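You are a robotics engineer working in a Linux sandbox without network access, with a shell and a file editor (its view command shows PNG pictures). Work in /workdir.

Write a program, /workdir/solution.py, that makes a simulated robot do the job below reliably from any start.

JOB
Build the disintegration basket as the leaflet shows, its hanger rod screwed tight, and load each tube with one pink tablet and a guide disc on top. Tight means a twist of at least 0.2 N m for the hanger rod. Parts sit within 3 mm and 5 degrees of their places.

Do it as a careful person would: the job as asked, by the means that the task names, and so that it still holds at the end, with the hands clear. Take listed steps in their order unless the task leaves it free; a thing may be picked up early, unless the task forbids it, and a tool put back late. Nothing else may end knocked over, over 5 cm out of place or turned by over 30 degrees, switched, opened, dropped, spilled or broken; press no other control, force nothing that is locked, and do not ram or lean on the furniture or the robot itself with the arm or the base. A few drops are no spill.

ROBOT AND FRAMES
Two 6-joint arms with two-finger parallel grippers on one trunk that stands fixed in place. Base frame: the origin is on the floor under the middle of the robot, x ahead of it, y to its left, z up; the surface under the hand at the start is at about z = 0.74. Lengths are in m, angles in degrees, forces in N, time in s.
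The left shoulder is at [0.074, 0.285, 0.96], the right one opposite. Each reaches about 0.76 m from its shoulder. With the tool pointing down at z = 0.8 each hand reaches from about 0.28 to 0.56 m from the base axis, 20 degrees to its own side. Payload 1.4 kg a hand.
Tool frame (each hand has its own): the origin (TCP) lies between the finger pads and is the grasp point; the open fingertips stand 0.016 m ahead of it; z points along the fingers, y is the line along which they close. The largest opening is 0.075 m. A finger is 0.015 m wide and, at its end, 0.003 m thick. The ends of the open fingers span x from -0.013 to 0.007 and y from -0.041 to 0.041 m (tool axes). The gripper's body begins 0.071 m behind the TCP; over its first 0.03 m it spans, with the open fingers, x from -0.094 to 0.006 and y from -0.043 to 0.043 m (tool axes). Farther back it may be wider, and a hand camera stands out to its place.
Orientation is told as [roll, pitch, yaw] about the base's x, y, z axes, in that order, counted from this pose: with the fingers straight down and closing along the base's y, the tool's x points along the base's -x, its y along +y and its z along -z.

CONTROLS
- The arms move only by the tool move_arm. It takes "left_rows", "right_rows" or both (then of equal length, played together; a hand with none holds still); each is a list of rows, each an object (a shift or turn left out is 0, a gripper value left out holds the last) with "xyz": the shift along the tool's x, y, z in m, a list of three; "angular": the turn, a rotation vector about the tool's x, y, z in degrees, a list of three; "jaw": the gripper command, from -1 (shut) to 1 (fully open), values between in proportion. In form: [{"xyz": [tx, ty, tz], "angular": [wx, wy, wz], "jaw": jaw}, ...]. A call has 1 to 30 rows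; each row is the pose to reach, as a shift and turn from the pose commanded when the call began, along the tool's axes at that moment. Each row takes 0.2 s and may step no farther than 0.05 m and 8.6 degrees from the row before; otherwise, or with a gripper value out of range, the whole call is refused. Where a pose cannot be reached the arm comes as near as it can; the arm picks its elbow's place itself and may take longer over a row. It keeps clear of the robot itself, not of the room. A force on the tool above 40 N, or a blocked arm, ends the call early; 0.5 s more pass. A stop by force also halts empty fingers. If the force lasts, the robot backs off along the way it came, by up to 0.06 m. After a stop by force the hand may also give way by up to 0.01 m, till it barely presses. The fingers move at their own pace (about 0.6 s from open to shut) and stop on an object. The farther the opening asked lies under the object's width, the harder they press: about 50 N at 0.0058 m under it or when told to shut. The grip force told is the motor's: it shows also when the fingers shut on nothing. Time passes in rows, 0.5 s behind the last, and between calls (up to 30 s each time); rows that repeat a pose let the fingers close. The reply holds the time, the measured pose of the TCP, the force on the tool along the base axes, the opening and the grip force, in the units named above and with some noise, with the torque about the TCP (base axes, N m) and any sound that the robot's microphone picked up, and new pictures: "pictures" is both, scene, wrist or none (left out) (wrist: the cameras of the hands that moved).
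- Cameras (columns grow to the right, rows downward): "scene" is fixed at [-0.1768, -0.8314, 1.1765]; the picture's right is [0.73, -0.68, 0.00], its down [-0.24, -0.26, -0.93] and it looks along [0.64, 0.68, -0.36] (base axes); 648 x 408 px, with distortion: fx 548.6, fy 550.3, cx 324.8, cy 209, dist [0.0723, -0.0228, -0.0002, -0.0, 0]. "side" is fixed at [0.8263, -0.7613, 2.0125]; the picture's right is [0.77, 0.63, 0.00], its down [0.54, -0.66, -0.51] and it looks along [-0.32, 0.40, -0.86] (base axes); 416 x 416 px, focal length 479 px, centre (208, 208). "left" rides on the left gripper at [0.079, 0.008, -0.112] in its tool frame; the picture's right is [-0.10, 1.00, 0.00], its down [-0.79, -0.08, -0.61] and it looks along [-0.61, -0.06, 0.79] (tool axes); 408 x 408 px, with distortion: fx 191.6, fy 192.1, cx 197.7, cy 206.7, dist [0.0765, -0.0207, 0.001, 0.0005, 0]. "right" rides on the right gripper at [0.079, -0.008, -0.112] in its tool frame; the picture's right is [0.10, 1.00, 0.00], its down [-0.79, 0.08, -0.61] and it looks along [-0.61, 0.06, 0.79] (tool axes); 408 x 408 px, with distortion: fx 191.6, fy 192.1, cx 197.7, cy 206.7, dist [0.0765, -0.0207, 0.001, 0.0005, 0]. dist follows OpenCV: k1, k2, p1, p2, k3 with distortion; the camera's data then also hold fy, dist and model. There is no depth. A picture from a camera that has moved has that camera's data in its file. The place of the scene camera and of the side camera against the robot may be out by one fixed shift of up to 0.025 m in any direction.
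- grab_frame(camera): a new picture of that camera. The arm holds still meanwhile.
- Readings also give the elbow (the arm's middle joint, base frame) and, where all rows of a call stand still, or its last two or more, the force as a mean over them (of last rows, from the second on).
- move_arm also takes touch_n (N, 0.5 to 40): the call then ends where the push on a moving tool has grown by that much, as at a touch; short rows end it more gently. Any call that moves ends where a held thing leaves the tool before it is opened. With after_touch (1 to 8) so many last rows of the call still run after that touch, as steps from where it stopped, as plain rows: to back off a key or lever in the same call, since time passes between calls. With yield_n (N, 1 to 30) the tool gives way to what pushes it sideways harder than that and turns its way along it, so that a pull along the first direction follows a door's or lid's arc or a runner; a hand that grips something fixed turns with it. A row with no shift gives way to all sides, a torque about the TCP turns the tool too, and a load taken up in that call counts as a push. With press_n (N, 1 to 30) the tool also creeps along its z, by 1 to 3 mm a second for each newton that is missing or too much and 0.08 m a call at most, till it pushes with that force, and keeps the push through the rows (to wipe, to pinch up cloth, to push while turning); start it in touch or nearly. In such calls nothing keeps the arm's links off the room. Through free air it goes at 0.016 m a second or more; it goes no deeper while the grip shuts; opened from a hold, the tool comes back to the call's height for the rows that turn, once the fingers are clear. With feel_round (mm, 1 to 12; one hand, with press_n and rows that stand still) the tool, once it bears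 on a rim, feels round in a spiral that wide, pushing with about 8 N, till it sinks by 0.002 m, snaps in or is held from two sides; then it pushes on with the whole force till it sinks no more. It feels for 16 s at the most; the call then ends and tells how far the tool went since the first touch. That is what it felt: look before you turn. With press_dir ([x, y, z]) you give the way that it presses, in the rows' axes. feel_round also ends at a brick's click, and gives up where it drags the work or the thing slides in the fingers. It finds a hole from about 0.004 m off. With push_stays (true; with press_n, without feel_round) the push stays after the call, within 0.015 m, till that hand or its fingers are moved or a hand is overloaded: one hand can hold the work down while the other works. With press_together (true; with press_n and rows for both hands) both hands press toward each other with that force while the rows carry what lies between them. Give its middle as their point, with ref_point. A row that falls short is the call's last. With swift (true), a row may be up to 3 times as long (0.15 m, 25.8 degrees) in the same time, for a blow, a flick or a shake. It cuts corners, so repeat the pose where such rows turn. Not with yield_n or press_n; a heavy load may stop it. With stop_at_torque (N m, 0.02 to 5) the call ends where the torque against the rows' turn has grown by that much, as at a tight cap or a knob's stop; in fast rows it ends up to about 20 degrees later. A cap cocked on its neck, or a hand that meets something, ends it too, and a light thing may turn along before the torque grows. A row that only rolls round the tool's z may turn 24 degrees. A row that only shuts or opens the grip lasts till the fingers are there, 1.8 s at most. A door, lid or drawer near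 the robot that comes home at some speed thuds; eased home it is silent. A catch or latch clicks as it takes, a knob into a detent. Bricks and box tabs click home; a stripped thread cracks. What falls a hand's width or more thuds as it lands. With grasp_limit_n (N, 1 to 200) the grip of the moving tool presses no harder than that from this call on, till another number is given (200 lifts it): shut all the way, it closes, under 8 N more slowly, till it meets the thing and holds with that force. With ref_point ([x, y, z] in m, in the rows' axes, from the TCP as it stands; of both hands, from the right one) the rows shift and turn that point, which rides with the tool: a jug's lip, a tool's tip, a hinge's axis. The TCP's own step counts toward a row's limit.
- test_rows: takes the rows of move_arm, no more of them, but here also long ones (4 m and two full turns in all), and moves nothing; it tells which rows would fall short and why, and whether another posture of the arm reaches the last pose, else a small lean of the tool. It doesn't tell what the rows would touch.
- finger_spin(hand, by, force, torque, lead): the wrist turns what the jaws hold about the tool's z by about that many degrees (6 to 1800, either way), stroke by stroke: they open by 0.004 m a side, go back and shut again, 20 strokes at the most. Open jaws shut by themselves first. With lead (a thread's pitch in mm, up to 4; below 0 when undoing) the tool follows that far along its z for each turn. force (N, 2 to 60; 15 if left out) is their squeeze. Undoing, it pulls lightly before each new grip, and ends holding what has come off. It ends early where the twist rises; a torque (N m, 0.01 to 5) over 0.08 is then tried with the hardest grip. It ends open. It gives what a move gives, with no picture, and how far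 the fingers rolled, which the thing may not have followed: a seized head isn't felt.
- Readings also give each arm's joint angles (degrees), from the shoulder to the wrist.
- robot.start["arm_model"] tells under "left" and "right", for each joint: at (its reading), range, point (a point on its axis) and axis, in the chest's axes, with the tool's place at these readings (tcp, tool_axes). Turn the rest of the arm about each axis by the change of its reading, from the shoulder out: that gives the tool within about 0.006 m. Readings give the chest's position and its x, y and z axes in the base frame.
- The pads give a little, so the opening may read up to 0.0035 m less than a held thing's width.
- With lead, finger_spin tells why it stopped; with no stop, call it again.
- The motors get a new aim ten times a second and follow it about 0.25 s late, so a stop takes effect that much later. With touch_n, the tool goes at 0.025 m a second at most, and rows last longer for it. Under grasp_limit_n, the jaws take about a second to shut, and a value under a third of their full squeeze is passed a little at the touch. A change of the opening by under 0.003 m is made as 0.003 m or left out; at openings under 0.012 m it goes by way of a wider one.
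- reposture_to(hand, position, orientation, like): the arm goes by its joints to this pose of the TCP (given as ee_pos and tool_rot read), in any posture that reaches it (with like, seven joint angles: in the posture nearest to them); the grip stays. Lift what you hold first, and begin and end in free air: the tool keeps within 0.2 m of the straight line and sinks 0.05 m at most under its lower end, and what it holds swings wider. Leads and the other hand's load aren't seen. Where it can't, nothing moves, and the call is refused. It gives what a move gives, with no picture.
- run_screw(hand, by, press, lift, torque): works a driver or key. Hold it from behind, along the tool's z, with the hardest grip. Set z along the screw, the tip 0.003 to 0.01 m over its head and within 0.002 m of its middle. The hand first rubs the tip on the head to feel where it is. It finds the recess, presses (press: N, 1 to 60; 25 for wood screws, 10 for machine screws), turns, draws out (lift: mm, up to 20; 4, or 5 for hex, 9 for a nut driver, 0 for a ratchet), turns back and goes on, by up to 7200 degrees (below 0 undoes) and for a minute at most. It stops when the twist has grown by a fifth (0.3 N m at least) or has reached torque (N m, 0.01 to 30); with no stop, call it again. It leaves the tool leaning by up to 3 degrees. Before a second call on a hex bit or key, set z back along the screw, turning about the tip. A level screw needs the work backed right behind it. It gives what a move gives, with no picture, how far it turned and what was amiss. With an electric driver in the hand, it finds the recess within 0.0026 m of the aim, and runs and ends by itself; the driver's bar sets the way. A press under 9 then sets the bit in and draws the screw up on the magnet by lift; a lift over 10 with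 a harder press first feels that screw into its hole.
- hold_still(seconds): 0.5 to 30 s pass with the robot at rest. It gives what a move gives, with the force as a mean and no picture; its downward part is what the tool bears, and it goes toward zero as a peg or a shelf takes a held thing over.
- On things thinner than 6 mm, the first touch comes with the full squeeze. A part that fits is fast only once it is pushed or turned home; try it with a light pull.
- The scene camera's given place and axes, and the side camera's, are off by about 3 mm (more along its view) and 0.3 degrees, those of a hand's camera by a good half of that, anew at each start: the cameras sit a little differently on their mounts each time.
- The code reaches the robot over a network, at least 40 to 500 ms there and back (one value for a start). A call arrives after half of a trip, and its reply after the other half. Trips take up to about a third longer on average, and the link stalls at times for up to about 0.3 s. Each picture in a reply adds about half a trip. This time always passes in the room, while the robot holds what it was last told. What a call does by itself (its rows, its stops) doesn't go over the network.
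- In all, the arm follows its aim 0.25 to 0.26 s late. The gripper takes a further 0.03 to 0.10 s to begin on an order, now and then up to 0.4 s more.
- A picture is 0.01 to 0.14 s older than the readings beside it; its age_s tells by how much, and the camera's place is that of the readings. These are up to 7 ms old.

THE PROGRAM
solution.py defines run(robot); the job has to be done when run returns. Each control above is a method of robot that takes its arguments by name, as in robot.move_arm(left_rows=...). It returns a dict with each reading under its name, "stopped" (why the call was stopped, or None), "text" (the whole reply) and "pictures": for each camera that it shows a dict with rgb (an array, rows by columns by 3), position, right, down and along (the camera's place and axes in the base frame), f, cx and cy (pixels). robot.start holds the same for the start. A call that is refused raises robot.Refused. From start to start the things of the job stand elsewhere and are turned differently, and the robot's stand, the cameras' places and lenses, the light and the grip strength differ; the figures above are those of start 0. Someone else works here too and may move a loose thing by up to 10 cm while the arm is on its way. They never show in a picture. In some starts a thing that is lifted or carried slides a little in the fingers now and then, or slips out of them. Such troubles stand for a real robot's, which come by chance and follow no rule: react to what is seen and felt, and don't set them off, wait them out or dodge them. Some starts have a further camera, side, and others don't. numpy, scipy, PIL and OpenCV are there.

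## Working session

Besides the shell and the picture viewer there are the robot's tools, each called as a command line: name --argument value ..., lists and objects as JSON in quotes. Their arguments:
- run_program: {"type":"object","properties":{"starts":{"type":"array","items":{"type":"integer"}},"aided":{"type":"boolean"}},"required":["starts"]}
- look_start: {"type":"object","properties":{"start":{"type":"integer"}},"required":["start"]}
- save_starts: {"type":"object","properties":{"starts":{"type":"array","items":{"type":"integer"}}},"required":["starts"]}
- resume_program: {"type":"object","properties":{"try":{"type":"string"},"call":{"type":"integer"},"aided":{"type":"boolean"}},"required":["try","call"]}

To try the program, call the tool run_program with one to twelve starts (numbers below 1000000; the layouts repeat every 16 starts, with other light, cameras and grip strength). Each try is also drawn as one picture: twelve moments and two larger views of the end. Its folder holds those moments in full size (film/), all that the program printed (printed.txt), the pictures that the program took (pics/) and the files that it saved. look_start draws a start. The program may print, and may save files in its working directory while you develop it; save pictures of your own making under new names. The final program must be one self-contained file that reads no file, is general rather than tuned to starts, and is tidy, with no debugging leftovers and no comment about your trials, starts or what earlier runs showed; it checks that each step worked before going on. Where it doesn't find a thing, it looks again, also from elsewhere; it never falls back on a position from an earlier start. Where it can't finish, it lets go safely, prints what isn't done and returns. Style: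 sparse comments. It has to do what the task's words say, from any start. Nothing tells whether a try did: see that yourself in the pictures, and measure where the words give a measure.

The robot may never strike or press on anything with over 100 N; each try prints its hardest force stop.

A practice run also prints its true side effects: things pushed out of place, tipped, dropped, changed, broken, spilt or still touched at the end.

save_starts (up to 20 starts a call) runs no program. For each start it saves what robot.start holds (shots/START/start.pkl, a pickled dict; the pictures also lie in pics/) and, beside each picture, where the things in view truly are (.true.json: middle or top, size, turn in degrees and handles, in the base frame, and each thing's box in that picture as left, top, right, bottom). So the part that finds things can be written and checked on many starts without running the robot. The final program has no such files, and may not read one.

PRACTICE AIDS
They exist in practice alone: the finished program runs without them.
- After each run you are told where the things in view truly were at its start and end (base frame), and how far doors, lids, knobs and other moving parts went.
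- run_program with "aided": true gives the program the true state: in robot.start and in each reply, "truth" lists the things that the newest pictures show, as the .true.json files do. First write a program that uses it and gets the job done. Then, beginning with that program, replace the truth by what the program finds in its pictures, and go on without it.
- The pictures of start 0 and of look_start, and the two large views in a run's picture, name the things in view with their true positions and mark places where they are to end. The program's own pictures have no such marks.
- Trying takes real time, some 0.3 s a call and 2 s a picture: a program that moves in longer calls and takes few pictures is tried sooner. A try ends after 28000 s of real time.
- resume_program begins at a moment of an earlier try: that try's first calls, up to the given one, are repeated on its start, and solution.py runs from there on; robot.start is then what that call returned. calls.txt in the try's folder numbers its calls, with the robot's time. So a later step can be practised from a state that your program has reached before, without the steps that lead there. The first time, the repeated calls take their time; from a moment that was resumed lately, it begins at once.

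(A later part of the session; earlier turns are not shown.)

View /workdir/v/a.png

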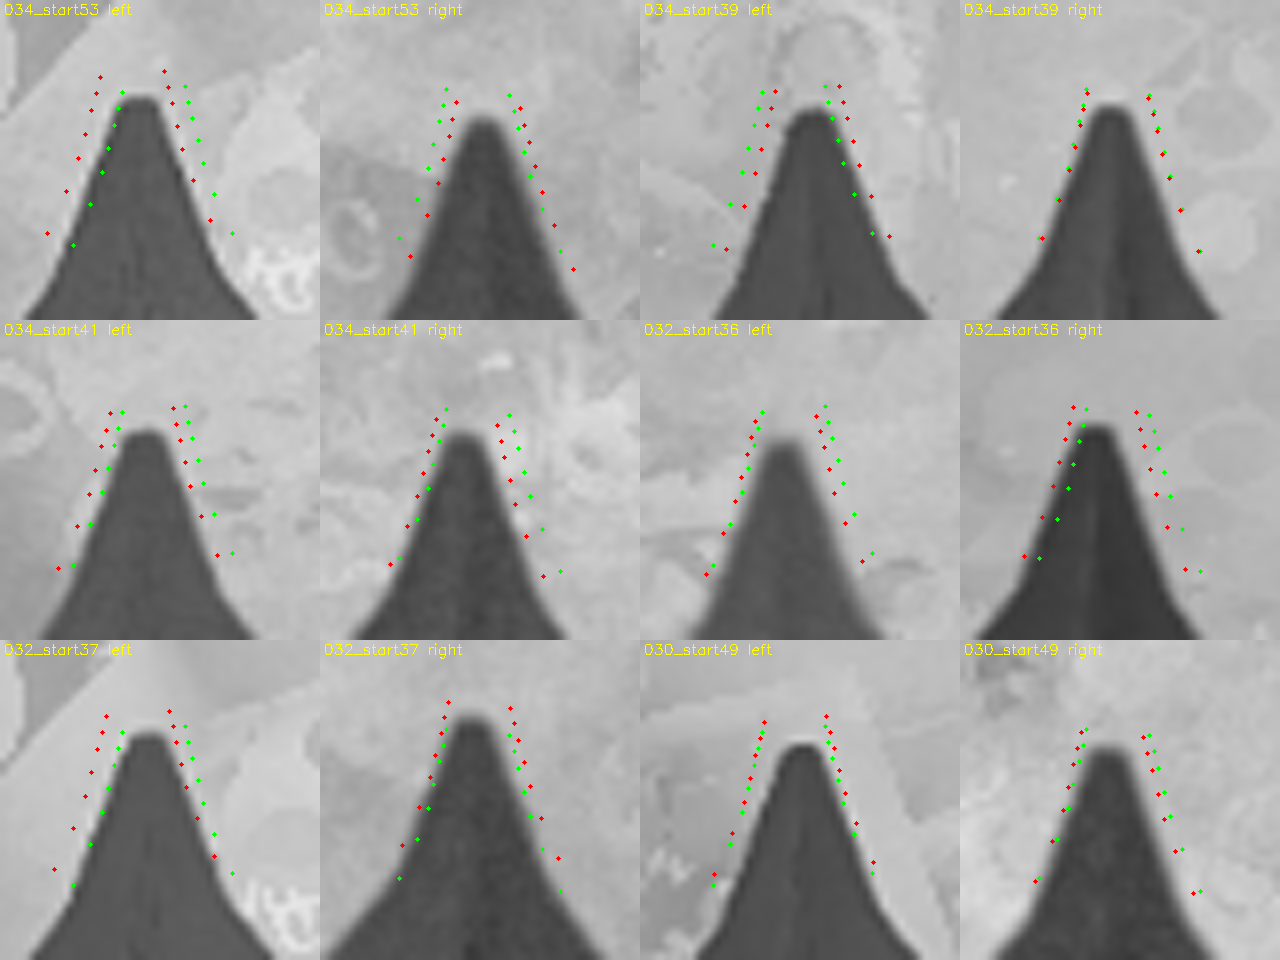

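```bash
cd /workdir && wc -l src/*.py && cat src/p1_base.py src/p2_view.py
```

```text
    71 src/dev.py
   188 src/p1_base.py
   300 src/p2_view.py
   197 src/p3_arm.py
    85 src/p4_calib.py
   200 src/p5_find.py
   252 src/p6_plan.py
   204 src/p7_site.py
   221 src/p8_hand.py
   408 src/p9_job.py
     8 src/x_1.py
    20 src/x_2.py
    36 src/x_3.py
    36 src/x_4.py
    21 src/x_5.py
    39 src/x_cal.py
     8 src/x_rod.py
    20 src/x_survey.py
    10 src/z_run.py
  2324 total
"""Builds the disintegration basket and loads its tubes, guided by the two hand cameras.

Poses are 4x4 matrices in the base frame, lengths in metres, angles in radians.
"""
import itertools
from contextlib import suppress
from functools import cached_property
from types import SimpleNamespace

import cv2
import numpy as np
from scipy import ndimage
from scipy.optimize import least_squares
from scipy.spatial.transform import Rotation

DEG = np.pi / 180
MM = 1e-3
X, Y, Z = 0, 1, 2

TABLE = 0.74
PLATE_R, HOLE_RING = 48 * MM, 31 * MM
PLATE_Z = TABLE + 26 * MM
POCKET_DEPTH, RECESS_DEPTH = 6 * MM, 4.5 * MM
TUBE_R, TUBE_LEN = 13 * MM, 77.5 * MM
LID_THICK, HUB_R, HUB_HEIGHT = 9 * MM, 12.3 * MM, 15 * MM
TABLET_R, TABLET_THICK = 6 * MM, 6 * MM
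DISC_R, DISC_THICK = 10.35 * MM, 9.5 * MM
ROD_R, ROD_LEN, KNOB_R, KNOB_HEIGHT, BUTTON_HEIGHT = 6 * MM, 85 * MM, 13 * MM, 15.5 * MM, 18 * MM
HOLDER, DISC_RACK = (60 * MM, 60 * MM, 40 * MM), (270 * MM, 110 * MM, 6 * MM)
RAIL_OFFSET = 30 * MM
LID_TOP = TUBE_LEN - POCKET_DEPTH - RECESS_DEPTH + LID_THICK
HUB_TOP = LID_TOP + HUB_HEIGHT
HOLE_ANGLES = (90 + 60 * np.arange(6)) * DEG
HOLES = HOLE_RING * np.c_[np.cos(HOLE_ANGLES), np.sin(HOLE_ANGLES), np.zeros(6)]
BORES = np.array([[0, 0, 4.75], [6, 0, 4.75], [0, 6, 4.75], [-6, 0, 4.75], [0, -6, 4.75]]) * MM


class Setback(Exception):
    """A step did not work out; it may be tried again."""


# ---------------------------------------------------------------- geometry

def rot(axis, angle):
    i, j = (axis + 1) % 3, (axis + 2) % 3
    T = np.tile(np.eye(4), np.shape(angle) + (1, 1))
    T[..., i, i] = T[..., j, j] = np.cos(angle)
    T[..., j, i] = np.sin(angle)
    T[..., i, j] = -np.sin(angle)
    return T


def at(p):
    T = np.tile(np.eye(4), np.shape(p)[:-1] + (1, 1))
    T[..., :3, 3] = p
    return T


def shift(x=0., y=0., z=0.):
    return at(np.stack(np.broadcast_arrays(x, y, z), -1))


def twist(v):
    """Pose from a shift and a rotation vector."""
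    v = np.asarray(v, float)
    T = at(v[..., :3])
    T[..., :3, :3] = Rotation.from_rotvec(v[..., 3:]).as_matrix()
    return T


def untwist(T):
    return np.concatenate([T[..., :3, 3], Rotation.from_matrix(T[..., :3, :3]).as_rotvec()], -1)


def carry(T, points):
    return points @ np.swapaxes(T[..., :3, :3], -1, -2) + T[..., None, :3, 3]


def norm(v):
    return np.linalg.norm(v, axis=-1)


def unit(v):
    return v / norm(v)[..., None]


def wrap(angle, period=2 * np.pi):
    return (angle + period / 2) % period - period / 2


def bearing(v):
    return np.arctan2(v[..., 1], v[..., 0])


def is_upright(pose):
    return abs(pose[2, 2]) > 0.9


def grid(*axes):
    return [a.ravel() for a in np.meshgrid(*axes, indexing='ij')]


inv = np.linalg.inv
DOWN = np.diag([-1., 1., -1., 1.])


def facing(yaw, lean):
    """Tool orientation with the fingers leaning from straight down toward the direction yaw."""
    return rot(Z, yaw) @ rot(Y, -lean) @ DOWN


# ---------------------------------------------------------------- the arms

UPPER_ARM, FOREARM, ELBOW_BEND, WRIST = 0.264, 0.2523, 0.24, 0.0742
WRIST_TO_TCP = np.array([0.044, 0, 0.1664])
JOINT_LOW = np.array([-148, -88, 2, -88, -88, -118]) * DEG
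JOINT_HIGH = np.array([148, 118, 175, 88, 88, 118]) * DEG
MAX_OPENING = 75 * MM
CAMERA_MOUNT = {
    'left': shift(0.079, 0.0078, -0.113) @ rot(Z, 95.59 * DEG) @ rot(X, -37.74 * DEG),
    'right': shift(0.0793, -0.0082, -0.1116) @ rot(Z, 84.41 * DEG) @ rot(X, -37.72 * DEG)}


def link_frames(q):
    q = np.moveaxis(q, -1, 0)
    elbow = rot(Z, q[0]) @ shift(x=0.02) @ rot(Y, q[1]) @ shift(z=UPPER_ARM)
    forearm = elbow @ rot(Y, q[2] - ELBOW_BEND) @ shift(z=FOREARM)
    wrist = forearm @ rot(Y, q[3] + ELBOW_BEND) @ shift(z=WRIST)
    return elbow, forearm, wrist, wrist @ rot(X, q[4]) @ rot(Z, q[5]) @ at(WRIST_TO_TCP)


def forward(q):
    """Tool poses in the frame of the arm's root."""
    return link_frames(q)[-1]


def inverse(T):
    """Joint angles for tool poses; NaN where the arm is too short."""
    w = T[..., :3, 3] - T[..., :3, :3] @ WRIST_TO_TCP
    swing = bearing(w)
    M = rot(Z, -swing) @ T
    dip = np.arctan2(M[..., 0, 2], M[..., 2, 2]) % (2 * np.pi)
    N = rot(Y, -dip) @ M
    r = norm(w[..., :2]) - 0.02 - WRIST * np.sin(dip)
    z = w[..., 2] - WRIST * np.cos(dip)
    c = (r * r + z * z - UPPER_ARM ** 2 - FOREARM ** 2) / (2 * UPPER_ARM * FOREARM)
    bend = np.arccos(np.where(abs(c) <= 1, c, np.nan))
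    shoulder = np.arctan2(r, z) - np.arctan2(FOREARM * np.sin(bend), UPPER_ARM + FOREARM * np.cos(bend))
    elbow = bend + ELBOW_BEND
    return np.stack([swing, shoulder, elbow, dip - shoulder - elbow,
                     np.arctan2(-N[..., 1, 2], N[..., 2, 2]), np.arctan2(-N[..., 0, 1], N[..., 0, 0])], -1)


def sag(q):
    """How far the shoulder and the wrist give under the arm's own weight."""
    dip = q[..., 1:4].sum(-1)
    out = np.zeros(np.shape(q))
    out[..., 1] = (0.2 + 0.35 * np.sin(q[..., 1])) * DEG
    out[..., 3] = 0.55 * np.sin(dip) * DEG
    out[..., 4] = 0.34 * np.cos(dip) * np.sin(q[..., 4]) * DEG
    return out


def finger_points():
    """Surface points of one finger; y counts outward from its pad."""
    points = []
    for z in (16, 13, 10, 6, 2, -3, -9, -16, -25, -36, -50, -64, -78):
        back = np.interp(z, (-50, -14, 10, 16), (-94, -38, -13, -7))
        thick = np.interp(z, (-55, -19, -10, 0, 16), (29, 10.3, 6.8, 4.7, 3))
        xs = np.linspace(back, 7.5, int((7.5 - back) / (5 if z > -5 else 11)) + 2)
        points += [(x, y, z) for x in xs for y in (0, thick)]
    return np.array(points) * MM


def palm_balls():
    """Balls (x, y, z, radius) round the gripper's body and its camera."""
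    balls = [(x, y, z, 12) for x in (-84, -64, -44, -24, -4) for y in (-36, -12, 12, 36) for z in (-80, -96)]
    balls += [(-44, 0, z, 34) for z in (-120, -145, -170)]
    balls += [(x, 0, -125, 9) for x in (0, 20, 40, 60)] + [(87, y, -122, 16) for y in (-8, 8)]
    return np.array(balls, float) * MM


FINGER, PALM = finger_points(), palm_balls()


def hand_balls(opening):
    finger = np.c_[FINGER + [0, opening / 2, 0], np.zeros(len(FINGER))]
    return np.vstack([finger, finger * [1, -1, 1, 1], PALM])


# ---------------------------------------------------------------- pictures

def sample(image, uv, mode=cv2.INTER_LINEAR):
    uv = np.asarray(uv, np.float32)
    flat = uv.reshape(-1, uv.shape[-2], 2)
    values = cv2.remap(image, flat, None, mode, borderMode=cv2.BORDER_REPLICATE)
    return values.reshape(uv.shape[:-1] + image.shape[2:])


def is_teal(rgb):
    r, g, b = np.moveaxis(cv2.blur(rgb, (3, 3)), -1, 0)
    return (r < 0.6 * g) & (g > 0.52 * b) & (g < 1.05 * b) & (b > 0.2 * np.median(b))


def is_blue(colour):
    return (colour[..., 2] > 1.45 * colour[..., 1]) & (colour[..., 2] > 0.8)


class View:
    """One picture of a hand camera. Its pose follows the arm's calibration."""

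    def __init__(self, arm, picture):
        self.arm, self.opening = arm, arm.opening
        self.rgb = picture['rgb'].astype(np.float32)
        self.focal = np.array([picture['f'], picture.get('fy', picture['f'])])
        self.centre = np.array([picture['cx'], picture['cy']])
        self.dist = np.array(picture.get('dist', np.zeros(5)), float)
        given = at(picture['position'])
        given[:3, :3] = Rotation.from_matrix(np.transpose([picture[k] for k in ('right', 'down', 'along')])).as_matrix()
        self.reading = inverse(at(-arm.told_root) @ given @ inv(CAMERA_MOUNT[arm.side]))
        self.reading[0] -= arm.slack
        self.update()
        self.open_sky = self.not_hidden_by_hand()

    @cached_property
    def colour(self):
        """The picture with the bench top as (1, 1, 1)."""
        some = cv2.blur(self.rgb, (3, 3))[20:260:3, ::3][self.open_sky[20:260:3, ::3] > 0] + 0.01
        relative = some / self.arm.bench_colour
        hue = np.ptp(relative, axis=1) / relative.mean(1)
        return self.rgb / np.median(some[hue <= max(0.15, np.quantile(hue, 0.2))], 0)

    @cached_property
    def grey(self):
        return self.colour.mean(2)

    @property
    def relief(self):
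        """The same, for edges that may be bright on either side."""
        return self.grey

    @cached_property
    def green(self):
        """The tint of the glass: on grey it looks green, on the blue rack pale. NaN where it cannot be told."""
        colour = cv2.GaussianBlur(self.colour, (0, 0), 0.8)
        green = colour @ np.float32([-0.5, 1, -0.5])
        blue = cv2.morphologyEx(is_blue(colour).astype(np.uint8), cv2.MORPH_CLOSE, np.ones((25, 25), np.uint8))
        unclear = cv2.dilate(blue | is_teal(self.colour), np.ones((7, 7), np.uint8)) > 0
        level = np.clip(128 + 400 * np.where(unclear, 0, green), 0, 255).astype(np.uint8)
        green = np.where(unclear, np.nan, green - (cv2.medianBlur(level, 91) - np.float32(127.5)) / 400)
        rack = cv2.erode(blue, np.ones((5, 5), np.uint8)) > 0
        if rack.any():
            pale = colour[rack, 0] / (colour[rack, 2] + 0.01)
            green[rack] = 0.3 * (pale - np.median(pale))
        return green

    @cached_property
    def pink(self):
        return self.colour @ np.float32([1, -1, 0])

    def update(self):
        self.tool = self.arm.pose(self.arm.to_true(self.reading))
        self.pose = self.tool @ self.arm.mount
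        self.eye = self.pose[:3, 3]

    def image_of(self, local):
        x, y = np.moveaxis(local[..., :2] / np.maximum(local[..., 2:], 0.3 * norm(local)[..., None]), -1, 0)
        k1, k2, p1, p2 = self.dist[:4]
        r = x * x + y * y
        gain = 1 + k1 * np.minimum(r, 2.5) + k2 * np.minimum(r, 2.5) ** 2
        return np.stack([x * gain + 2 * p1 * x * y + p2 * (r + 2 * x * x),
                         y * gain + p1 * (r + 2 * y * y) + 2 * p2 * x * y], -1) * self.focal + self.centre

    def pixel(self, points):
        return self.image_of((points - self.eye) @ self.pose[:3, :3])

    def ray(self, uv):
        K = np.array([[self.focal[0], 0, self.centre[0]], [0, self.focal[1], self.centre[1]], [0, 0, 1]])
        flat = cv2.undistortPoints(np.array(uv, float).reshape(-1, 1, 2), K, self.dist)[:, 0]
        return unit(np.c_[flat, np.ones(len(flat))] @ self.pose[:3, :3].T).reshape(np.shape(uv)[:-1] + (3,))

    def at_height(self, uv, z):
        d = self.ray(uv)
        return self.eye + d * ((z - self.eye[2]) / np.minimum(d[..., 2], -0.02))[..., None]

    def not_hidden_by_hand(self):
        mask = np.zeros(self.rgb.shape[:2], np.uint8)
        mask[2:-2, 2:-2] = 1
        finger = FINGER + [0, self.opening / 2, 0]
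        body = np.transpose(grid((-0.094, 0.008), (-0.052, 0.052), (-0.058, -0.15)))
        parts = [finger[(finger[:, 2] >= low) & (finger[:, 2] <= high)] * [1, side, 1]
                 for side in (-1, 1) for low, high in ((-0.017, 1), (-1, -0.015))]
        for part in parts + [body]:
            uv = self.image_of(carry(inv(self.arm.mount), part))
            cv2.fillConvexPoly(mask, cv2.convexHull(uv.round().astype(np.int32)), 0)
        return cv2.erode(mask, np.ones((5, 5), np.uint8))

    def shows(self, points):
        return sample(self.open_sky, self.pixel(np.atleast_2d(points)), cv2.INTER_NEAREST) > 0

    def plan(self, image, xs, ys, z):
        """The picture laid onto a level plane, and where that plane is in view."""
        uv = self.pixel(np.stack(np.broadcast_arrays(xs[:, None], ys[None, :], z), -1))
        return sample(image, uv), sample(self.open_sky, uv, cv2.INTER_NEAREST) > 0


# ---------------------------------------------------------------- fitting outlines to pictures

FAINTEST = {'grey': 0.025, 'relief': 0.035, 'green': 0.012, 'pink': 0.05}


def circle(centre, radius, count, eye):
    """Points, tangents and outward normals of a level circle, and which points face the eye."""
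    a = (np.arange(count) + 0.5) * 2 * np.pi / count
    out = np.c_[np.cos(a), np.sin(a), 0 * a]
    points = np.asarray(centre) + radius * out
    return points, np.cross([0, 0, 1.], out), out, ((eye - points) * out).sum(1) > 0


def outline(*pieces):
    """Joins pieces (points, tangents, directions to the darker side, which of them to keep)."""
    return [np.concatenate([piece[k][piece[3]] for piece in pieces]) for k in range(3)]


def behind_post(points, eye, centre, radius, low, high):
    """Which points an upright cylinder hides from the eye."""
    heights = np.linspace(low, high, 8)[:, None]
    t = np.clip((heights - points[:, 2]) / (eye[2] - points[:, 2]), 0, 1)[..., None]
    crossing = points + t * (eye - points)
    return ((norm(crossing[..., :2] - centre[:2]) < radius) & (t[..., 0] > 0)).any(0)


def find_edges(view, channel, T, points, tangents, darker, reach):
    """Searches across each point of an outline for a step in a channel, or a bright line if it has no dark side."""
    image = getattr(view, channel)
    uv, along, across = (view.pixel(carry(T, points + 1e-4 * d)) for d in (0, tangents, darker))
    along = unit(along - uv + 1e-12)
    normal = along[:, ::-1] * [-1, 1]
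    normal *= np.where(((across - uv) * normal).sum(1) < 0, -1, 1)[:, None]
    steps = np.arange(-reach - 2, reach + 2.01, 0.5)
    line = uv[:, None] + normal[:, None] * steps[:, None]
    profile = sum(sample(image, line + k * along[:, None], cv2.INTER_CUBIC) for k in (-0.8, 0, 0.8)) / 3
    known = ~np.isnan(profile[:, len(steps) // 2])
    ridge = profile[:, 4:-4] - (profile[:, :-8] + profile[:, 8:]) / 2
    response = np.where(norm(darker)[:, None] > 0, profile[:, 3:-5] - profile[:, 5:-3], ridge / 2)
    response = np.nan_to_num(abs(response) if channel == 'relief' else response)
    before, here, after = response[:, :-2], response[:, 1:-1], response[:, 2:]
    steps = steps[5:-5]
    peaks = np.where((here >= before) & (here > after), here, 0)
    best = np.arange(len(uv)), (peaks * np.exp(-0.5 * (steps / reach) ** 2)).argmax(1)
    offset = steps[best[1]] + (before - after)[best] / (4 * np.minimum((before - 2 * here + after)[best], -1e-6))
    seen = known & (sample(view.open_sky, uv, cv2.INTER_NEAREST) > 0)
    found = seen & (peaks[best] > FAINTEST[channel])
    return SimpleNamespace(view=view, points=points[found], uv=(uv + normal * offset[:, None])[found], normal=normal[found],
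                           is_step=(norm(darker[found]) > 0) & (channel != 'relief'), sought=seen.sum())


class Fit:
    """The pose of an outline that best matches some pictures, held near a guess by slack (in its own axes)."""

    GLOW = 0.3  # pixels by which bright faces may look larger than they are

    def __init__(self, views, shape, guess, slack, reaches=(4, 3, 2, 1.5)):
        slack = np.diag(slack) if np.ndim(slack) == 1 else slack
        x = np.zeros(7)
        probes = np.vstack([np.zeros(6), np.eye(6) * 1e-5])
        for reach in reaches:
            T = guess @ twist(slack @ x[:6])
            edges = [find_edges(view, channel, T, *lines, reach) for view in views
                     for channel, lines in shape(carry(inv(T), view.eye[None])[0]).items()]
            glow = self.GLOW * np.concatenate([e.is_step for e in edges])
            for _ in range(3):
                T = guess @ twist(slack @ x[:6] + probes)
                errors = np.hstack([((e.view.pixel(carry(T, e.points)) - e.uv) * e.normal).sum(-1) for e in edges])
                miss = errors[0] + glow * x[6]
                slope = np.vstack([slack.T @ (errors[1:] - errors[0]) * 1e5, glow])
                weighted = slope / (1 + (miss / (0.25 * reach)) ** 2) / 0.6 ** 2
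                information = weighted @ slope.T + np.eye(7)
                x -= np.linalg.solve(information, weighted @ miss + x)
        self.pose = guess @ twist(slack @ x[:6])
        self.place = self.pose[:3, 3]
        self.spread = slack @ inv(information)[:6, :6] @ slack.T
        self.edges, self.miss = edges, miss  #D
        self.count = int((abs(miss) < 0.7).sum())
        self.quality = self.count / max(sum(e.sought for e in edges), 1)


def slack(across, up, tilt, spin):
    return [across * MM, across * MM, up * MM, tilt * DEG, tilt * DEG, spin * DEG]


def slack_about(frame, amounts):
    """Slack along and about the axes of a frame that is given in the fitted thing's own."""
    return untwist(frame @ twist(np.diag(amounts) * 1e-3) @ inv(frame)).T * 1e3


def hole_rims(eye, near_radius, far_radius, far_drop, holes=HOLES):
    for centre in holes:
        points, tangents, out, near = circle(centre, near_radius, 24, eye)
        points[~near] = centre + far_radius * out[~near] - [0, 0, far_drop]
        yield points, tangents, -out, np.ones(24, bool)


def base_shape(eye, open_holes=HOLES):
    """The lower plate on its stand, about the middle of the plate's top."""
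    points, tangents, out, near = circle((0, 0, 0), PLATE_R, 72, eye)
    points[near, 2] = -6.4 * MM
    pieces = [(points, tangents, out, np.ones(72, bool)), *hole_rims(eye, 13.95 * MM, 13.4 * MM, 1 * MM, open_holes)]
    for x, y in itertools.product((-63 * MM, 63 * MM), repeat=2):
        pieces.append(circle((x, y, -14.7 * MM), 4 * MM, 10, eye)[:3] + (np.ones(10, bool),))
    return {'grey': outline(*pieces)}


def lid_shape(eye):
    """The top plate, about the middle of its flat top."""
    pieces = [circle((0, 0, 0), PLATE_R, 72, eye)[:3] + (np.ones(72, bool),)]
    pieces += hole_rims(eye, 11.7 * MM, 10.7 * MM, 1.5 * MM)
    seen = [~behind_post(piece[0], eye, np.zeros(3), HUB_R + MM, 0, HUB_HEIGHT) for piece in pieces]
    return {'grey': outline(*[piece[:3] + (keep,) for piece, keep in zip(pieces, seen)])}


def cylinder_pieces(eye, radius, low, high, count):
    """The silhouette of a cylinder along z."""
    for z, end_in_view in ((low, eye[2] < low), (high, eye[2] > high)):
        points, tangents, out, near = circle((0, 0, z), radius, count, eye)
        yield points, tangents, unit(out + [0, 0, 1 if z == high else -1]), near != end_in_view
    zs = np.linspace(low, high, int(count * (high - low) / (2 * np.pi * radius)) + 3)[1:-1]
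    for side in (-1, 1):
        angle = bearing(eye) + side * np.arccos(min(radius / norm(eye[:2]), 1))
        out = np.tile([np.cos(angle), np.sin(angle), 0], (len(zs), 1))
        yield radius * out + np.outer(zs, [0, 0, 1]), 0 * out + [0, 0, 1], out, np.full(len(zs), norm(eye[:2]) > 1.3 * radius)


def box_shape(size):
    """The silhouette of a dark box."""
    def shape(eye):
        half, pieces = np.array(size) / 2, []
        for axis, a, b in itertools.product(range(3), (-1, 1), (-1, 1)):
            i, j = (axis + 1) % 3, (axis + 2) % 3
            points = np.zeros((min(int(size[axis] / 0.005), 16), 3))
            points[:, axis] = np.linspace(-0.88, 0.88, len(points)) * half[axis]
            points[:, i], points[:, j] = a * half[i], b * half[j]
            inward = 0 * points - a * np.eye(3)[i] - b * np.eye(3)[j]
            on_outline = (a * eye[i] > half[i]) != (b * eye[j] > half[j])
            pieces.append((points, 0 * points + np.eye(3)[axis], inward, np.full(len(points), on_outline)))
        return {'grey': outline(*pieces)}
    return shape


def rim_shape(eye, heights=(TUBE_LEN / 2,)):
    """The bright cut end of a tube."""
    rings = [circle((0, 0, z), 12 * MM, 24, eye) for z in heights]
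    return {'grey': outline(*[(points, tangents, 0 * out, np.ones(24, bool)) for points, tangents, out, _ in rings])}


def tube_shape(eye):
    return {'green': outline(*cylinder_pieces(eye, TUBE_R, -TUBE_LEN / 2, TUBE_LEN / 2, 16)),
            **rim_shape(eye, (-TUBE_LEN / 2, TUBE_LEN / 2))}


def tablet_shape(eye):
    return {'pink': outline(*cylinder_pieces(eye, TABLET_R, -TABLET_THICK / 2, TABLET_THICK / 2, 20))}


def rod_shape(eye):
    shaft = list(cylinder_pieces(eye, ROD_R, -ROD_LEN, -KNOB_R * eye[2] / norm(eye[:2]) - 2 * MM, 24))
    return {'relief': outline(*cylinder_pieces(eye, KNOB_R, 0, KNOB_HEIGHT, 28), shaft[0], *shaft[2:])}


def disc_shape(eye):
    return {'grey': outline(circle((0, 0, DISC_THICK / 2), DISC_R, 28, eye)[:3] + (np.ones(28, bool),))}


def match_bores(view, guess, slack):
    """The pose of a disc, from the five dark bores in its top, and how clearly they show."""
    lines = np.ones((1, 7)), np.ones((5, 1)), np.eye(5), np.eye(5)[::-1]
    light = np.minimum.reduce([cv2.morphologyEx(view.grey, cv2.MORPH_CLOSE, np.uint8(line)) for line in lines])
    spots = cv2.GaussianBlur(1 - view.grey / (light + 0.01), (0, 0), 0.6)
    random = np.random.default_rng(0)
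    x, spins = random.normal(size=(30000, 6)), random.uniform(0, np.pi / 2, 30000)
    for spread in (0.25, 0.15, 0.08, 0.04, 0.02, 0):
        poses = guess @ twist(x @ slack.T) @ rot(Z, spins)
        darkness = np.maximum(sample(spots, view.pixel(carry(poses, BORES)), cv2.INTER_CUBIC), 0)
        best = np.argsort(0.001 * norm(x) ** 2 - np.sqrt(darkness).mean(1))[:300]
        pose, clearness = poses[best[0]], np.sort(darkness[best[0]])[1]
        x = np.repeat(x[best], 15, 0) + spread * random.normal(size=(4500, 6))
        spins = np.repeat(spins[best], 15) + 0.4 * spread * random.normal(size=4500)
    return pose, clearness
```

```bash
cd /workdir && cat src/p3_arm.py src/p4_calib.py
```

```text
# ---------------------------------------------------------------- moving

RUN_UP = np.array([0.8, 0, 0, 0, 0.8, 0.8]) * DEG
SWING_PLAY = 0.3 * DEG
STIFFNESS = np.array([80, 80, 80, 40, 10, 10])
MOST_LEAD = np.repeat([16 * MM, 4 * DEG], 3)


def straight(start, end, step):
    """Poses along a straight line, without its start."""
    move = untwist(inv(start) @ end)
    count = int(max(norm(move[:3]) / step, norm(move[3:]) / (170 * DEG * step))) + 1
    return start @ twist(move * np.linspace(0, 1, count + 1)[1:, None])


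class Arm:
    """An arm whose true joint angles are its readings plus offsets that the camera finds."""

    def __init__(self, robot, side):
        self.robot, self.side = robot, side
        self.outward = 1 if side == 'left' else -1
        self.told_root = np.array(robot.start['chest position']) + [0.06, 0.3 * self.outward, 0]
        self.root, self.offset, self.mount = at(self.told_root), np.zeros(6), CAMERA_MOUNT[side]
        self.reading, self.slack = np.zeros(6), 0.
        self.take(robot.start)
        self.aim, self.lead = self.reading, np.zeros(6)
        self.hold, self.held = None, None
        self.bench_colour = np.ones(3, np.float32)

    def take(self, reply):
        self.reply = reply
        roll, pitch, yaw = np.array(reply[self.side + '_tool_rot']) * DEG
        read = at(reply[self.side + '_ee_pos'] - self.told_root) @ rot(Z, yaw) @ rot(Y, pitch) @ rot(X, roll) @ DOWN
        before, self.reading = self.reading, inverse(read)
        if np.isnan(self.reading).any():
            self.reading[1:4] = np.array(reply[self.side + '_joint angles'])[[1, 3, 4]] * DEG
        self.slack = np.clip(self.slack + self.reading[0] - before[0], 0, SWING_PLAY)
        self.opening = reply[self.side + '_width']

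    def to_true(self, reading):
        return reading + self.offset + sag(reading)

    def to_reading(self, q):
        return q - self.offset - sag(q - self.offset)

    @property
    def joints(self):
        return self.to_true(self.reading) - [self.slack, 0, 0, 0, 0, 0]

    @property
    def tool(self):
        return self.pose(self.joints)

    def pose(self, q):
        return self.root @ forward(q)

    def solve(self, T, margin=3 * DEG):
        """True joint angles for tool poses, NaN where out of reach."""
        q = inverse(inv(self.root) @ T)
        read = self.to_reading(q)
        fine = ((read > JOINT_LOW + margin) & (read < JOINT_HIGH - margin)).all(-1) & (read[..., 2] > ELBOW_BEND + margin)
        return np.where(fine[..., None], q, np.nan)

    def reaches(self, T, margin=3 * DEG):
        return ~np.isnan(self.solve(T, margin)[..., 0])

    def station(self, swing, radius, height, lean):
        """The joint angles that hold the hand at this radius from the arm's root, swung inward by so many degrees."""
        foot = at(self.root[:3, 3] * [1, 1, 0]) @ rot(Z, -self.outward * swing * DEG)
        return self.solve(foot @ shift(radius, 0, height) @ facing(0, lean * DEG))

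    def play(self, aims, opening=None, pace=0.04, look=False, **options):
        """Runs through joint aims, at least one row each. A stop is left in self.stopped."""
        path = [self.aim]
        for q in aims:
            fine = forward(np.linspace(path[-1], q, 13))
            steps = untwist(inv(fine[:-1]) @ fine[1:])
            count = int(12 * max(norm(steps[:, :3]).max() / pace, norm(steps[:, 3:]).max() / (190 * DEG * pace))) + 1
            path += list(np.linspace(path[-1], q, count + 1)[1:])
        jaw = {} if opening is None else {'jaw': float(np.clip(2 * opening / MAX_OPENING - 1, -1, 1))}
        for first in range(1, len(path), 20):
            part = np.array(path[first:first + 20])
            moves = untwist(inv(forward(self.aim)) @ forward(part))
            rows = [{'xyz': m[:3].tolist(), 'angular': (m[3:] / DEG).tolist(), **jaw} for m in moves]
            if look and first + 20 >= len(path):
                options['pictures'] = 'wrist'
            self.take(self.robot.move_arm(**{self.side + '_rows': rows}, **options))
            self.stopped = self.reply['stopped'] or next((key for key in self.reply if 'out of reach' in key), None)
            self.aim = self.reading if self.stopped else part[-1]
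            if self.stopped:
                break

    def look(self):
        pictures = self.reply.get('pictures') or {}
        if self.side not in pictures:
            pictures = self.robot.grab_frame(camera=self.side)['pictures']
        return View(self, pictures[self.side])

    def travel(self, waypoints, **options):
        """Goes through true joint angles. The joints that bear no weight end from one side, so that their play lies alike."""
        *aims, goal = self.to_reading(np.array(waypoints))
        ending = [goal + RUN_UP] * 2 + [goal + RUN_UP / 2, goal, goal]
        self.play(aims + ending, **options)
        miss = untwist(inv(forward(goal)) @ forward(self.reading))
        if (norm(miss[:3]) > 12 * MM or norm(miss[3:]) > 2.5 * DEG) and not self.stopped:
            self.aim = self.reading  # a stop has left the motors with another aim than was sent
            self.play(ending, **options)
        self.slack = 0.
        self.take_lead()

    def take_lead(self):
        """Aims ahead from now on by what the hand now falls short."""
        self.lead = -self.miss(self.pose(self.to_true(self.aim)))
        self.lead[3:] *= norm(self.lead[3:]) > 0.7 * DEG

    @property
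    def load(self):
        """Balls round what the hand holds, in the tool's frame."""
        return np.pad(carry(self.hold, self.held.kind.balls[:, :3]), ((0, 0), (0, 1))) if self.held else np.zeros((0, 4))

    def foot(self, tool):
        """The foot of what the hand holds, or else the TCP, for a tool pose."""
        return (tool @ self.hold @ shift(z=self.held.kind.bottom) if self.held else tool)[..., :3, 3]

    def miss(self, tool):
        """How far the foot is shifted, and the hand turned, from where this tool pose has them."""
        return np.r_[self.foot(self.tool) - self.foot(tool), untwist(self.tool @ inv(tool))[3:]]

    def glide(self, tools, pace=0.012, **options):
        """Goes straight through near poses, aiming ahead by what friction and load held back in the last free moves."""
        feet = self.foot(tools)
        ends = [self.pose(self.to_true(self.aim)), *(at(feet) @ twist(self.lead) @ at(-feet) @ tools)]
        path = self.to_reading(self.solve(np.vstack([straight(a, b, 0.85 * pace) for a, b in zip(ends, ends[1:])]), -2 * DEG))
        if np.isnan(path).any():
            raise Setback('out of reach')
        self.play([*path, path[-1]], pace=pace, **options)
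        print('   glide', self.miss(tools[-1]) / ([MM] * 3 + [DEG] * 3), 'lead', self.lead / ([MM] * 3 + [DEG] * 3), round(self.slack / DEG, 2), self.reply[self.side + '_wrist_force'], self.stopped or '')  #D

    def push(self, *tools):
        """A short move that may be in touch with something."""
        self.glide(np.array(tools))
        self.check()

    def check(self):
        if self.stopped:
            raise Setback(f'the {self.side} arm was stopped: {self.stopped}')

    def creep(self, *tools):
        """A short move through free air, which teaches how far to aim ahead."""
        self.push(*tools)
        miss = self.miss(tools[-1])
        swing = np.cross([0, 0, 1], self.tool[:3, 3] - self.root[:3, 3])
        aside = miss[:3] @ unit(swing)
        play = (SWING_PLAY * (aside < 0) - self.slack) * (abs(aside) > 0.4 * MM)
        step = np.r_[play * swing - miss[:3], -miss[3:] * (norm(miss[3:]) > 0.7 * DEG)]
        self.lead = np.clip(self.lead + 0.75 * step, -MOST_LEAD, MOST_LEAD)

    def settle(self, tool, within=0.6 * MM, tries=8, height_within=2 * MM):
        """Comes down to a pose again and again until it is met; friction then acts as in the descent that follows."""
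        for _ in range(tries):
            miss = self.miss(tool)
            if norm(miss[:2]) < within and abs(miss[2]) < height_within:
                return
            self.creep(*shift(z=np.array([11, 7, 4, 2, 0.8, 0]) * MM) @ tool)

    def pressing(self, depth):
        """The shift of the aim that makes the soft joints press straight down."""
        q = self.joints
        motion = (self.foot(self.pose(q + 1e-5 * np.eye(6))) - self.foot(self.pose(q))) * 1e5
        give = motion.T @ (motion[:, 2] / STIFFNESS)
        return at(-depth * give / give[2])

    def sink(self, tool, depths, most):
        """Goes down under a pose by steps, until it is held up by more than most; it then presses and does not slide."""
        held_up = 0.
        for step, depth in zip(np.diff(depths, prepend=0), depths):
            held_up = (held_up + min(step, 3 * MM)) * (held_up > 1.2 * MM)
            self.push(self.pressing(held_up) @ shift(z=held_up - depth) @ tool)
            held_up = self.miss(tool)[2] + depth
            if held_up > most:
                break

    def stir(self, tool, radii):
        """Circles round a pose, an eighth of a turn for each radius, and ends in the middle."""
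        self.push(*[rot(Z, k * 45 * DEG) @ shift(radius) @ rot(Z, -k * 45 * DEG) @ tool for k, radius in enumerate(radii)], tool)

    def descend(self, tool, heights):
        for height in heights:
            self.creep(shift(z=height) @ tool)

    def rise(self, height):
        self.push(shift(z=height + 4 * MM) @ self.tool)

    def jaws(self, opening, rows=3, **options):
        self.play([self.aim] * rows, opening, **options)


# ---------------------------------------------------------------- the stand and the arms' calibration

def match_plate(image, cell, hole_radius, scale=1.):
    """Best match of a white plate with six holes in a plan view: score, row, column and turn."""
    half = int(0.058 * scale / cell)
    x, y = np.mgrid[-half:half + 1, -half:half + 1] * cell / scale
    best = (-1, 0, 0, 0)
    for turn in np.arange(-30, 30, 6) * DEG:
        template = np.hypot(x, y) < PLATE_R
        for hole in carry(rot(Z, turn), HOLES):
            template &= np.hypot(x - hole[0], y - hole[1]) > hole_radius
        scores = cv2.matchTemplate(image, template.astype(np.float32), cv2.TM_CCOEFF_NORMED)
        _, score, _, (column, row) = cv2.minMaxLoc(scores)
        best = max(best, (score, row + half, column + half, turn))
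    return best


def spot_base(view):
    """Finds the lower plate on its teal stand in a picture whose pose may be several degrees out."""
    teal = is_teal(view.rgb) & (view.open_sky > 0)
    count, _, stats, centres = cv2.connectedComponentsWithStats(teal.astype(np.uint8))
    if count < 2 or stats[1:, 4].max() < 200:
        return None
    middle = view.at_height(centres[1 + stats[1:, 4].argmax()], PLATE_Z - 0.01)
    steps = np.arange(-0.12, 0.12, 0.002)
    image = view.plan(view.rgb[..., 0], middle[0] + steps, middle[1] + steps, PLATE_Z)[0]
    (score, row, column, turn), scale = max((match_plate(image, 0.002, 13.5 * MM, s), s) for s in (0.84, 0.92, 1, 1.09, 1.19))
    if score < 0.55:
        return None
    place = view.eye + ([middle[0] + steps[row], middle[1] + steps[column], PLATE_Z] - view.eye) / scale
    rough = Fit([view], base_shape, at(place) @ rot(Z, turn), slack(20, 20, 5, 5), (4, 3, 2))
    fits = [Fit([view], base_shape, rough.pose @ rot(Z, k * 60 * DEG), slack(20, 20, 8, 8), (2, 1.5)) for k in (-1, 0, 1)]
    best = max(fits, key=lambda fit: fit.count)
    return best if best.quality > 0.6 and best.count > 110 else None


class Calibration:
    """The errors of both arms and the pose of the base, from sightings of the base."""

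    # per arm: pose of the root, joint offsets, pose of the camera on its mount
    PRIOR = np.r_[slack(8, 3, 0.5, 0.01), np.array([0.6, 0.5, 0.5, 2.5, 1.5, 3]) * DEG, slack(1.5, 1.5, 0.2, 0.2)]
    WOBBLE = np.diag(slack(0.3, 0.3, 0.08, 0.08)) ** 2

    def __init__(self, arms):
        self.arms, self.sightings = arms, []
        self.x = None

    @staticmethod
    def base_pose(x):
        return shift(x[0], x[1], PLATE_Z) @ rot(Z, x[2])

    @property
    def base(self):
        return self.base_pose(self.x)

    def add(self, view, fit):
        turn = bearing(fit.pose[:3, 0])
        if self.x is None:
            self.x = np.r_[fit.place[:2], wrap(turn, np.pi), np.zeros(36)]
        seen, spread = inv(view.pose) @ fit.pose, fit.spread
        if abs(wrap(turn - self.x[2])) > np.pi / 2:
            half_turn = np.array([-1, -1, 1] * 2)
            seen, spread = seen @ rot(Z, np.pi), spread * np.outer(half_turn, half_turn)
        self.sightings.append((self.arms.index(view.arm), view.reading, seen, inv(np.linalg.cholesky(spread + self.WOBBLE))))

    def errors(self, x):
        e = x[3:].reshape(2, 18) * self.PRIOR
        roots = at([arm.told_root for arm in self.arms]) @ twist(e[:, :6])
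        return roots, e[:, 6:12], np.array([CAMERA_MOUNT[arm.side] for arm in self.arms]) @ twist(e[:, 12:])

    def solve(self):
        which, readings, seen, whiten = map(np.array, zip(*self.sightings))

        def misses(x):
            roots, offsets, mounts = self.errors(x)
            cameras = roots[which] @ forward(readings + sag(readings) + offsets[which]) @ mounts[which]
            miss = np.einsum('nij,nj->ni', whiten, untwist(inv(cameras @ seen) @ self.base_pose(x)))
            return np.r_[(miss / (1 + (norm(miss)[:, None] / 5) ** 2) ** 0.3).ravel(), x[3:]]

        result = least_squares(misses, self.x, x_scale=[0.005, 0.005, 0.01] + [1] * 36, max_nfev=60)
        self.x, self.misses = result.x, result.fun[:6 * len(which)].reshape(-1, 6)
        for arm, *errors in zip(self.arms, *self.errors(self.x)):
            arm.root, arm.offset, arm.mount = errors
```

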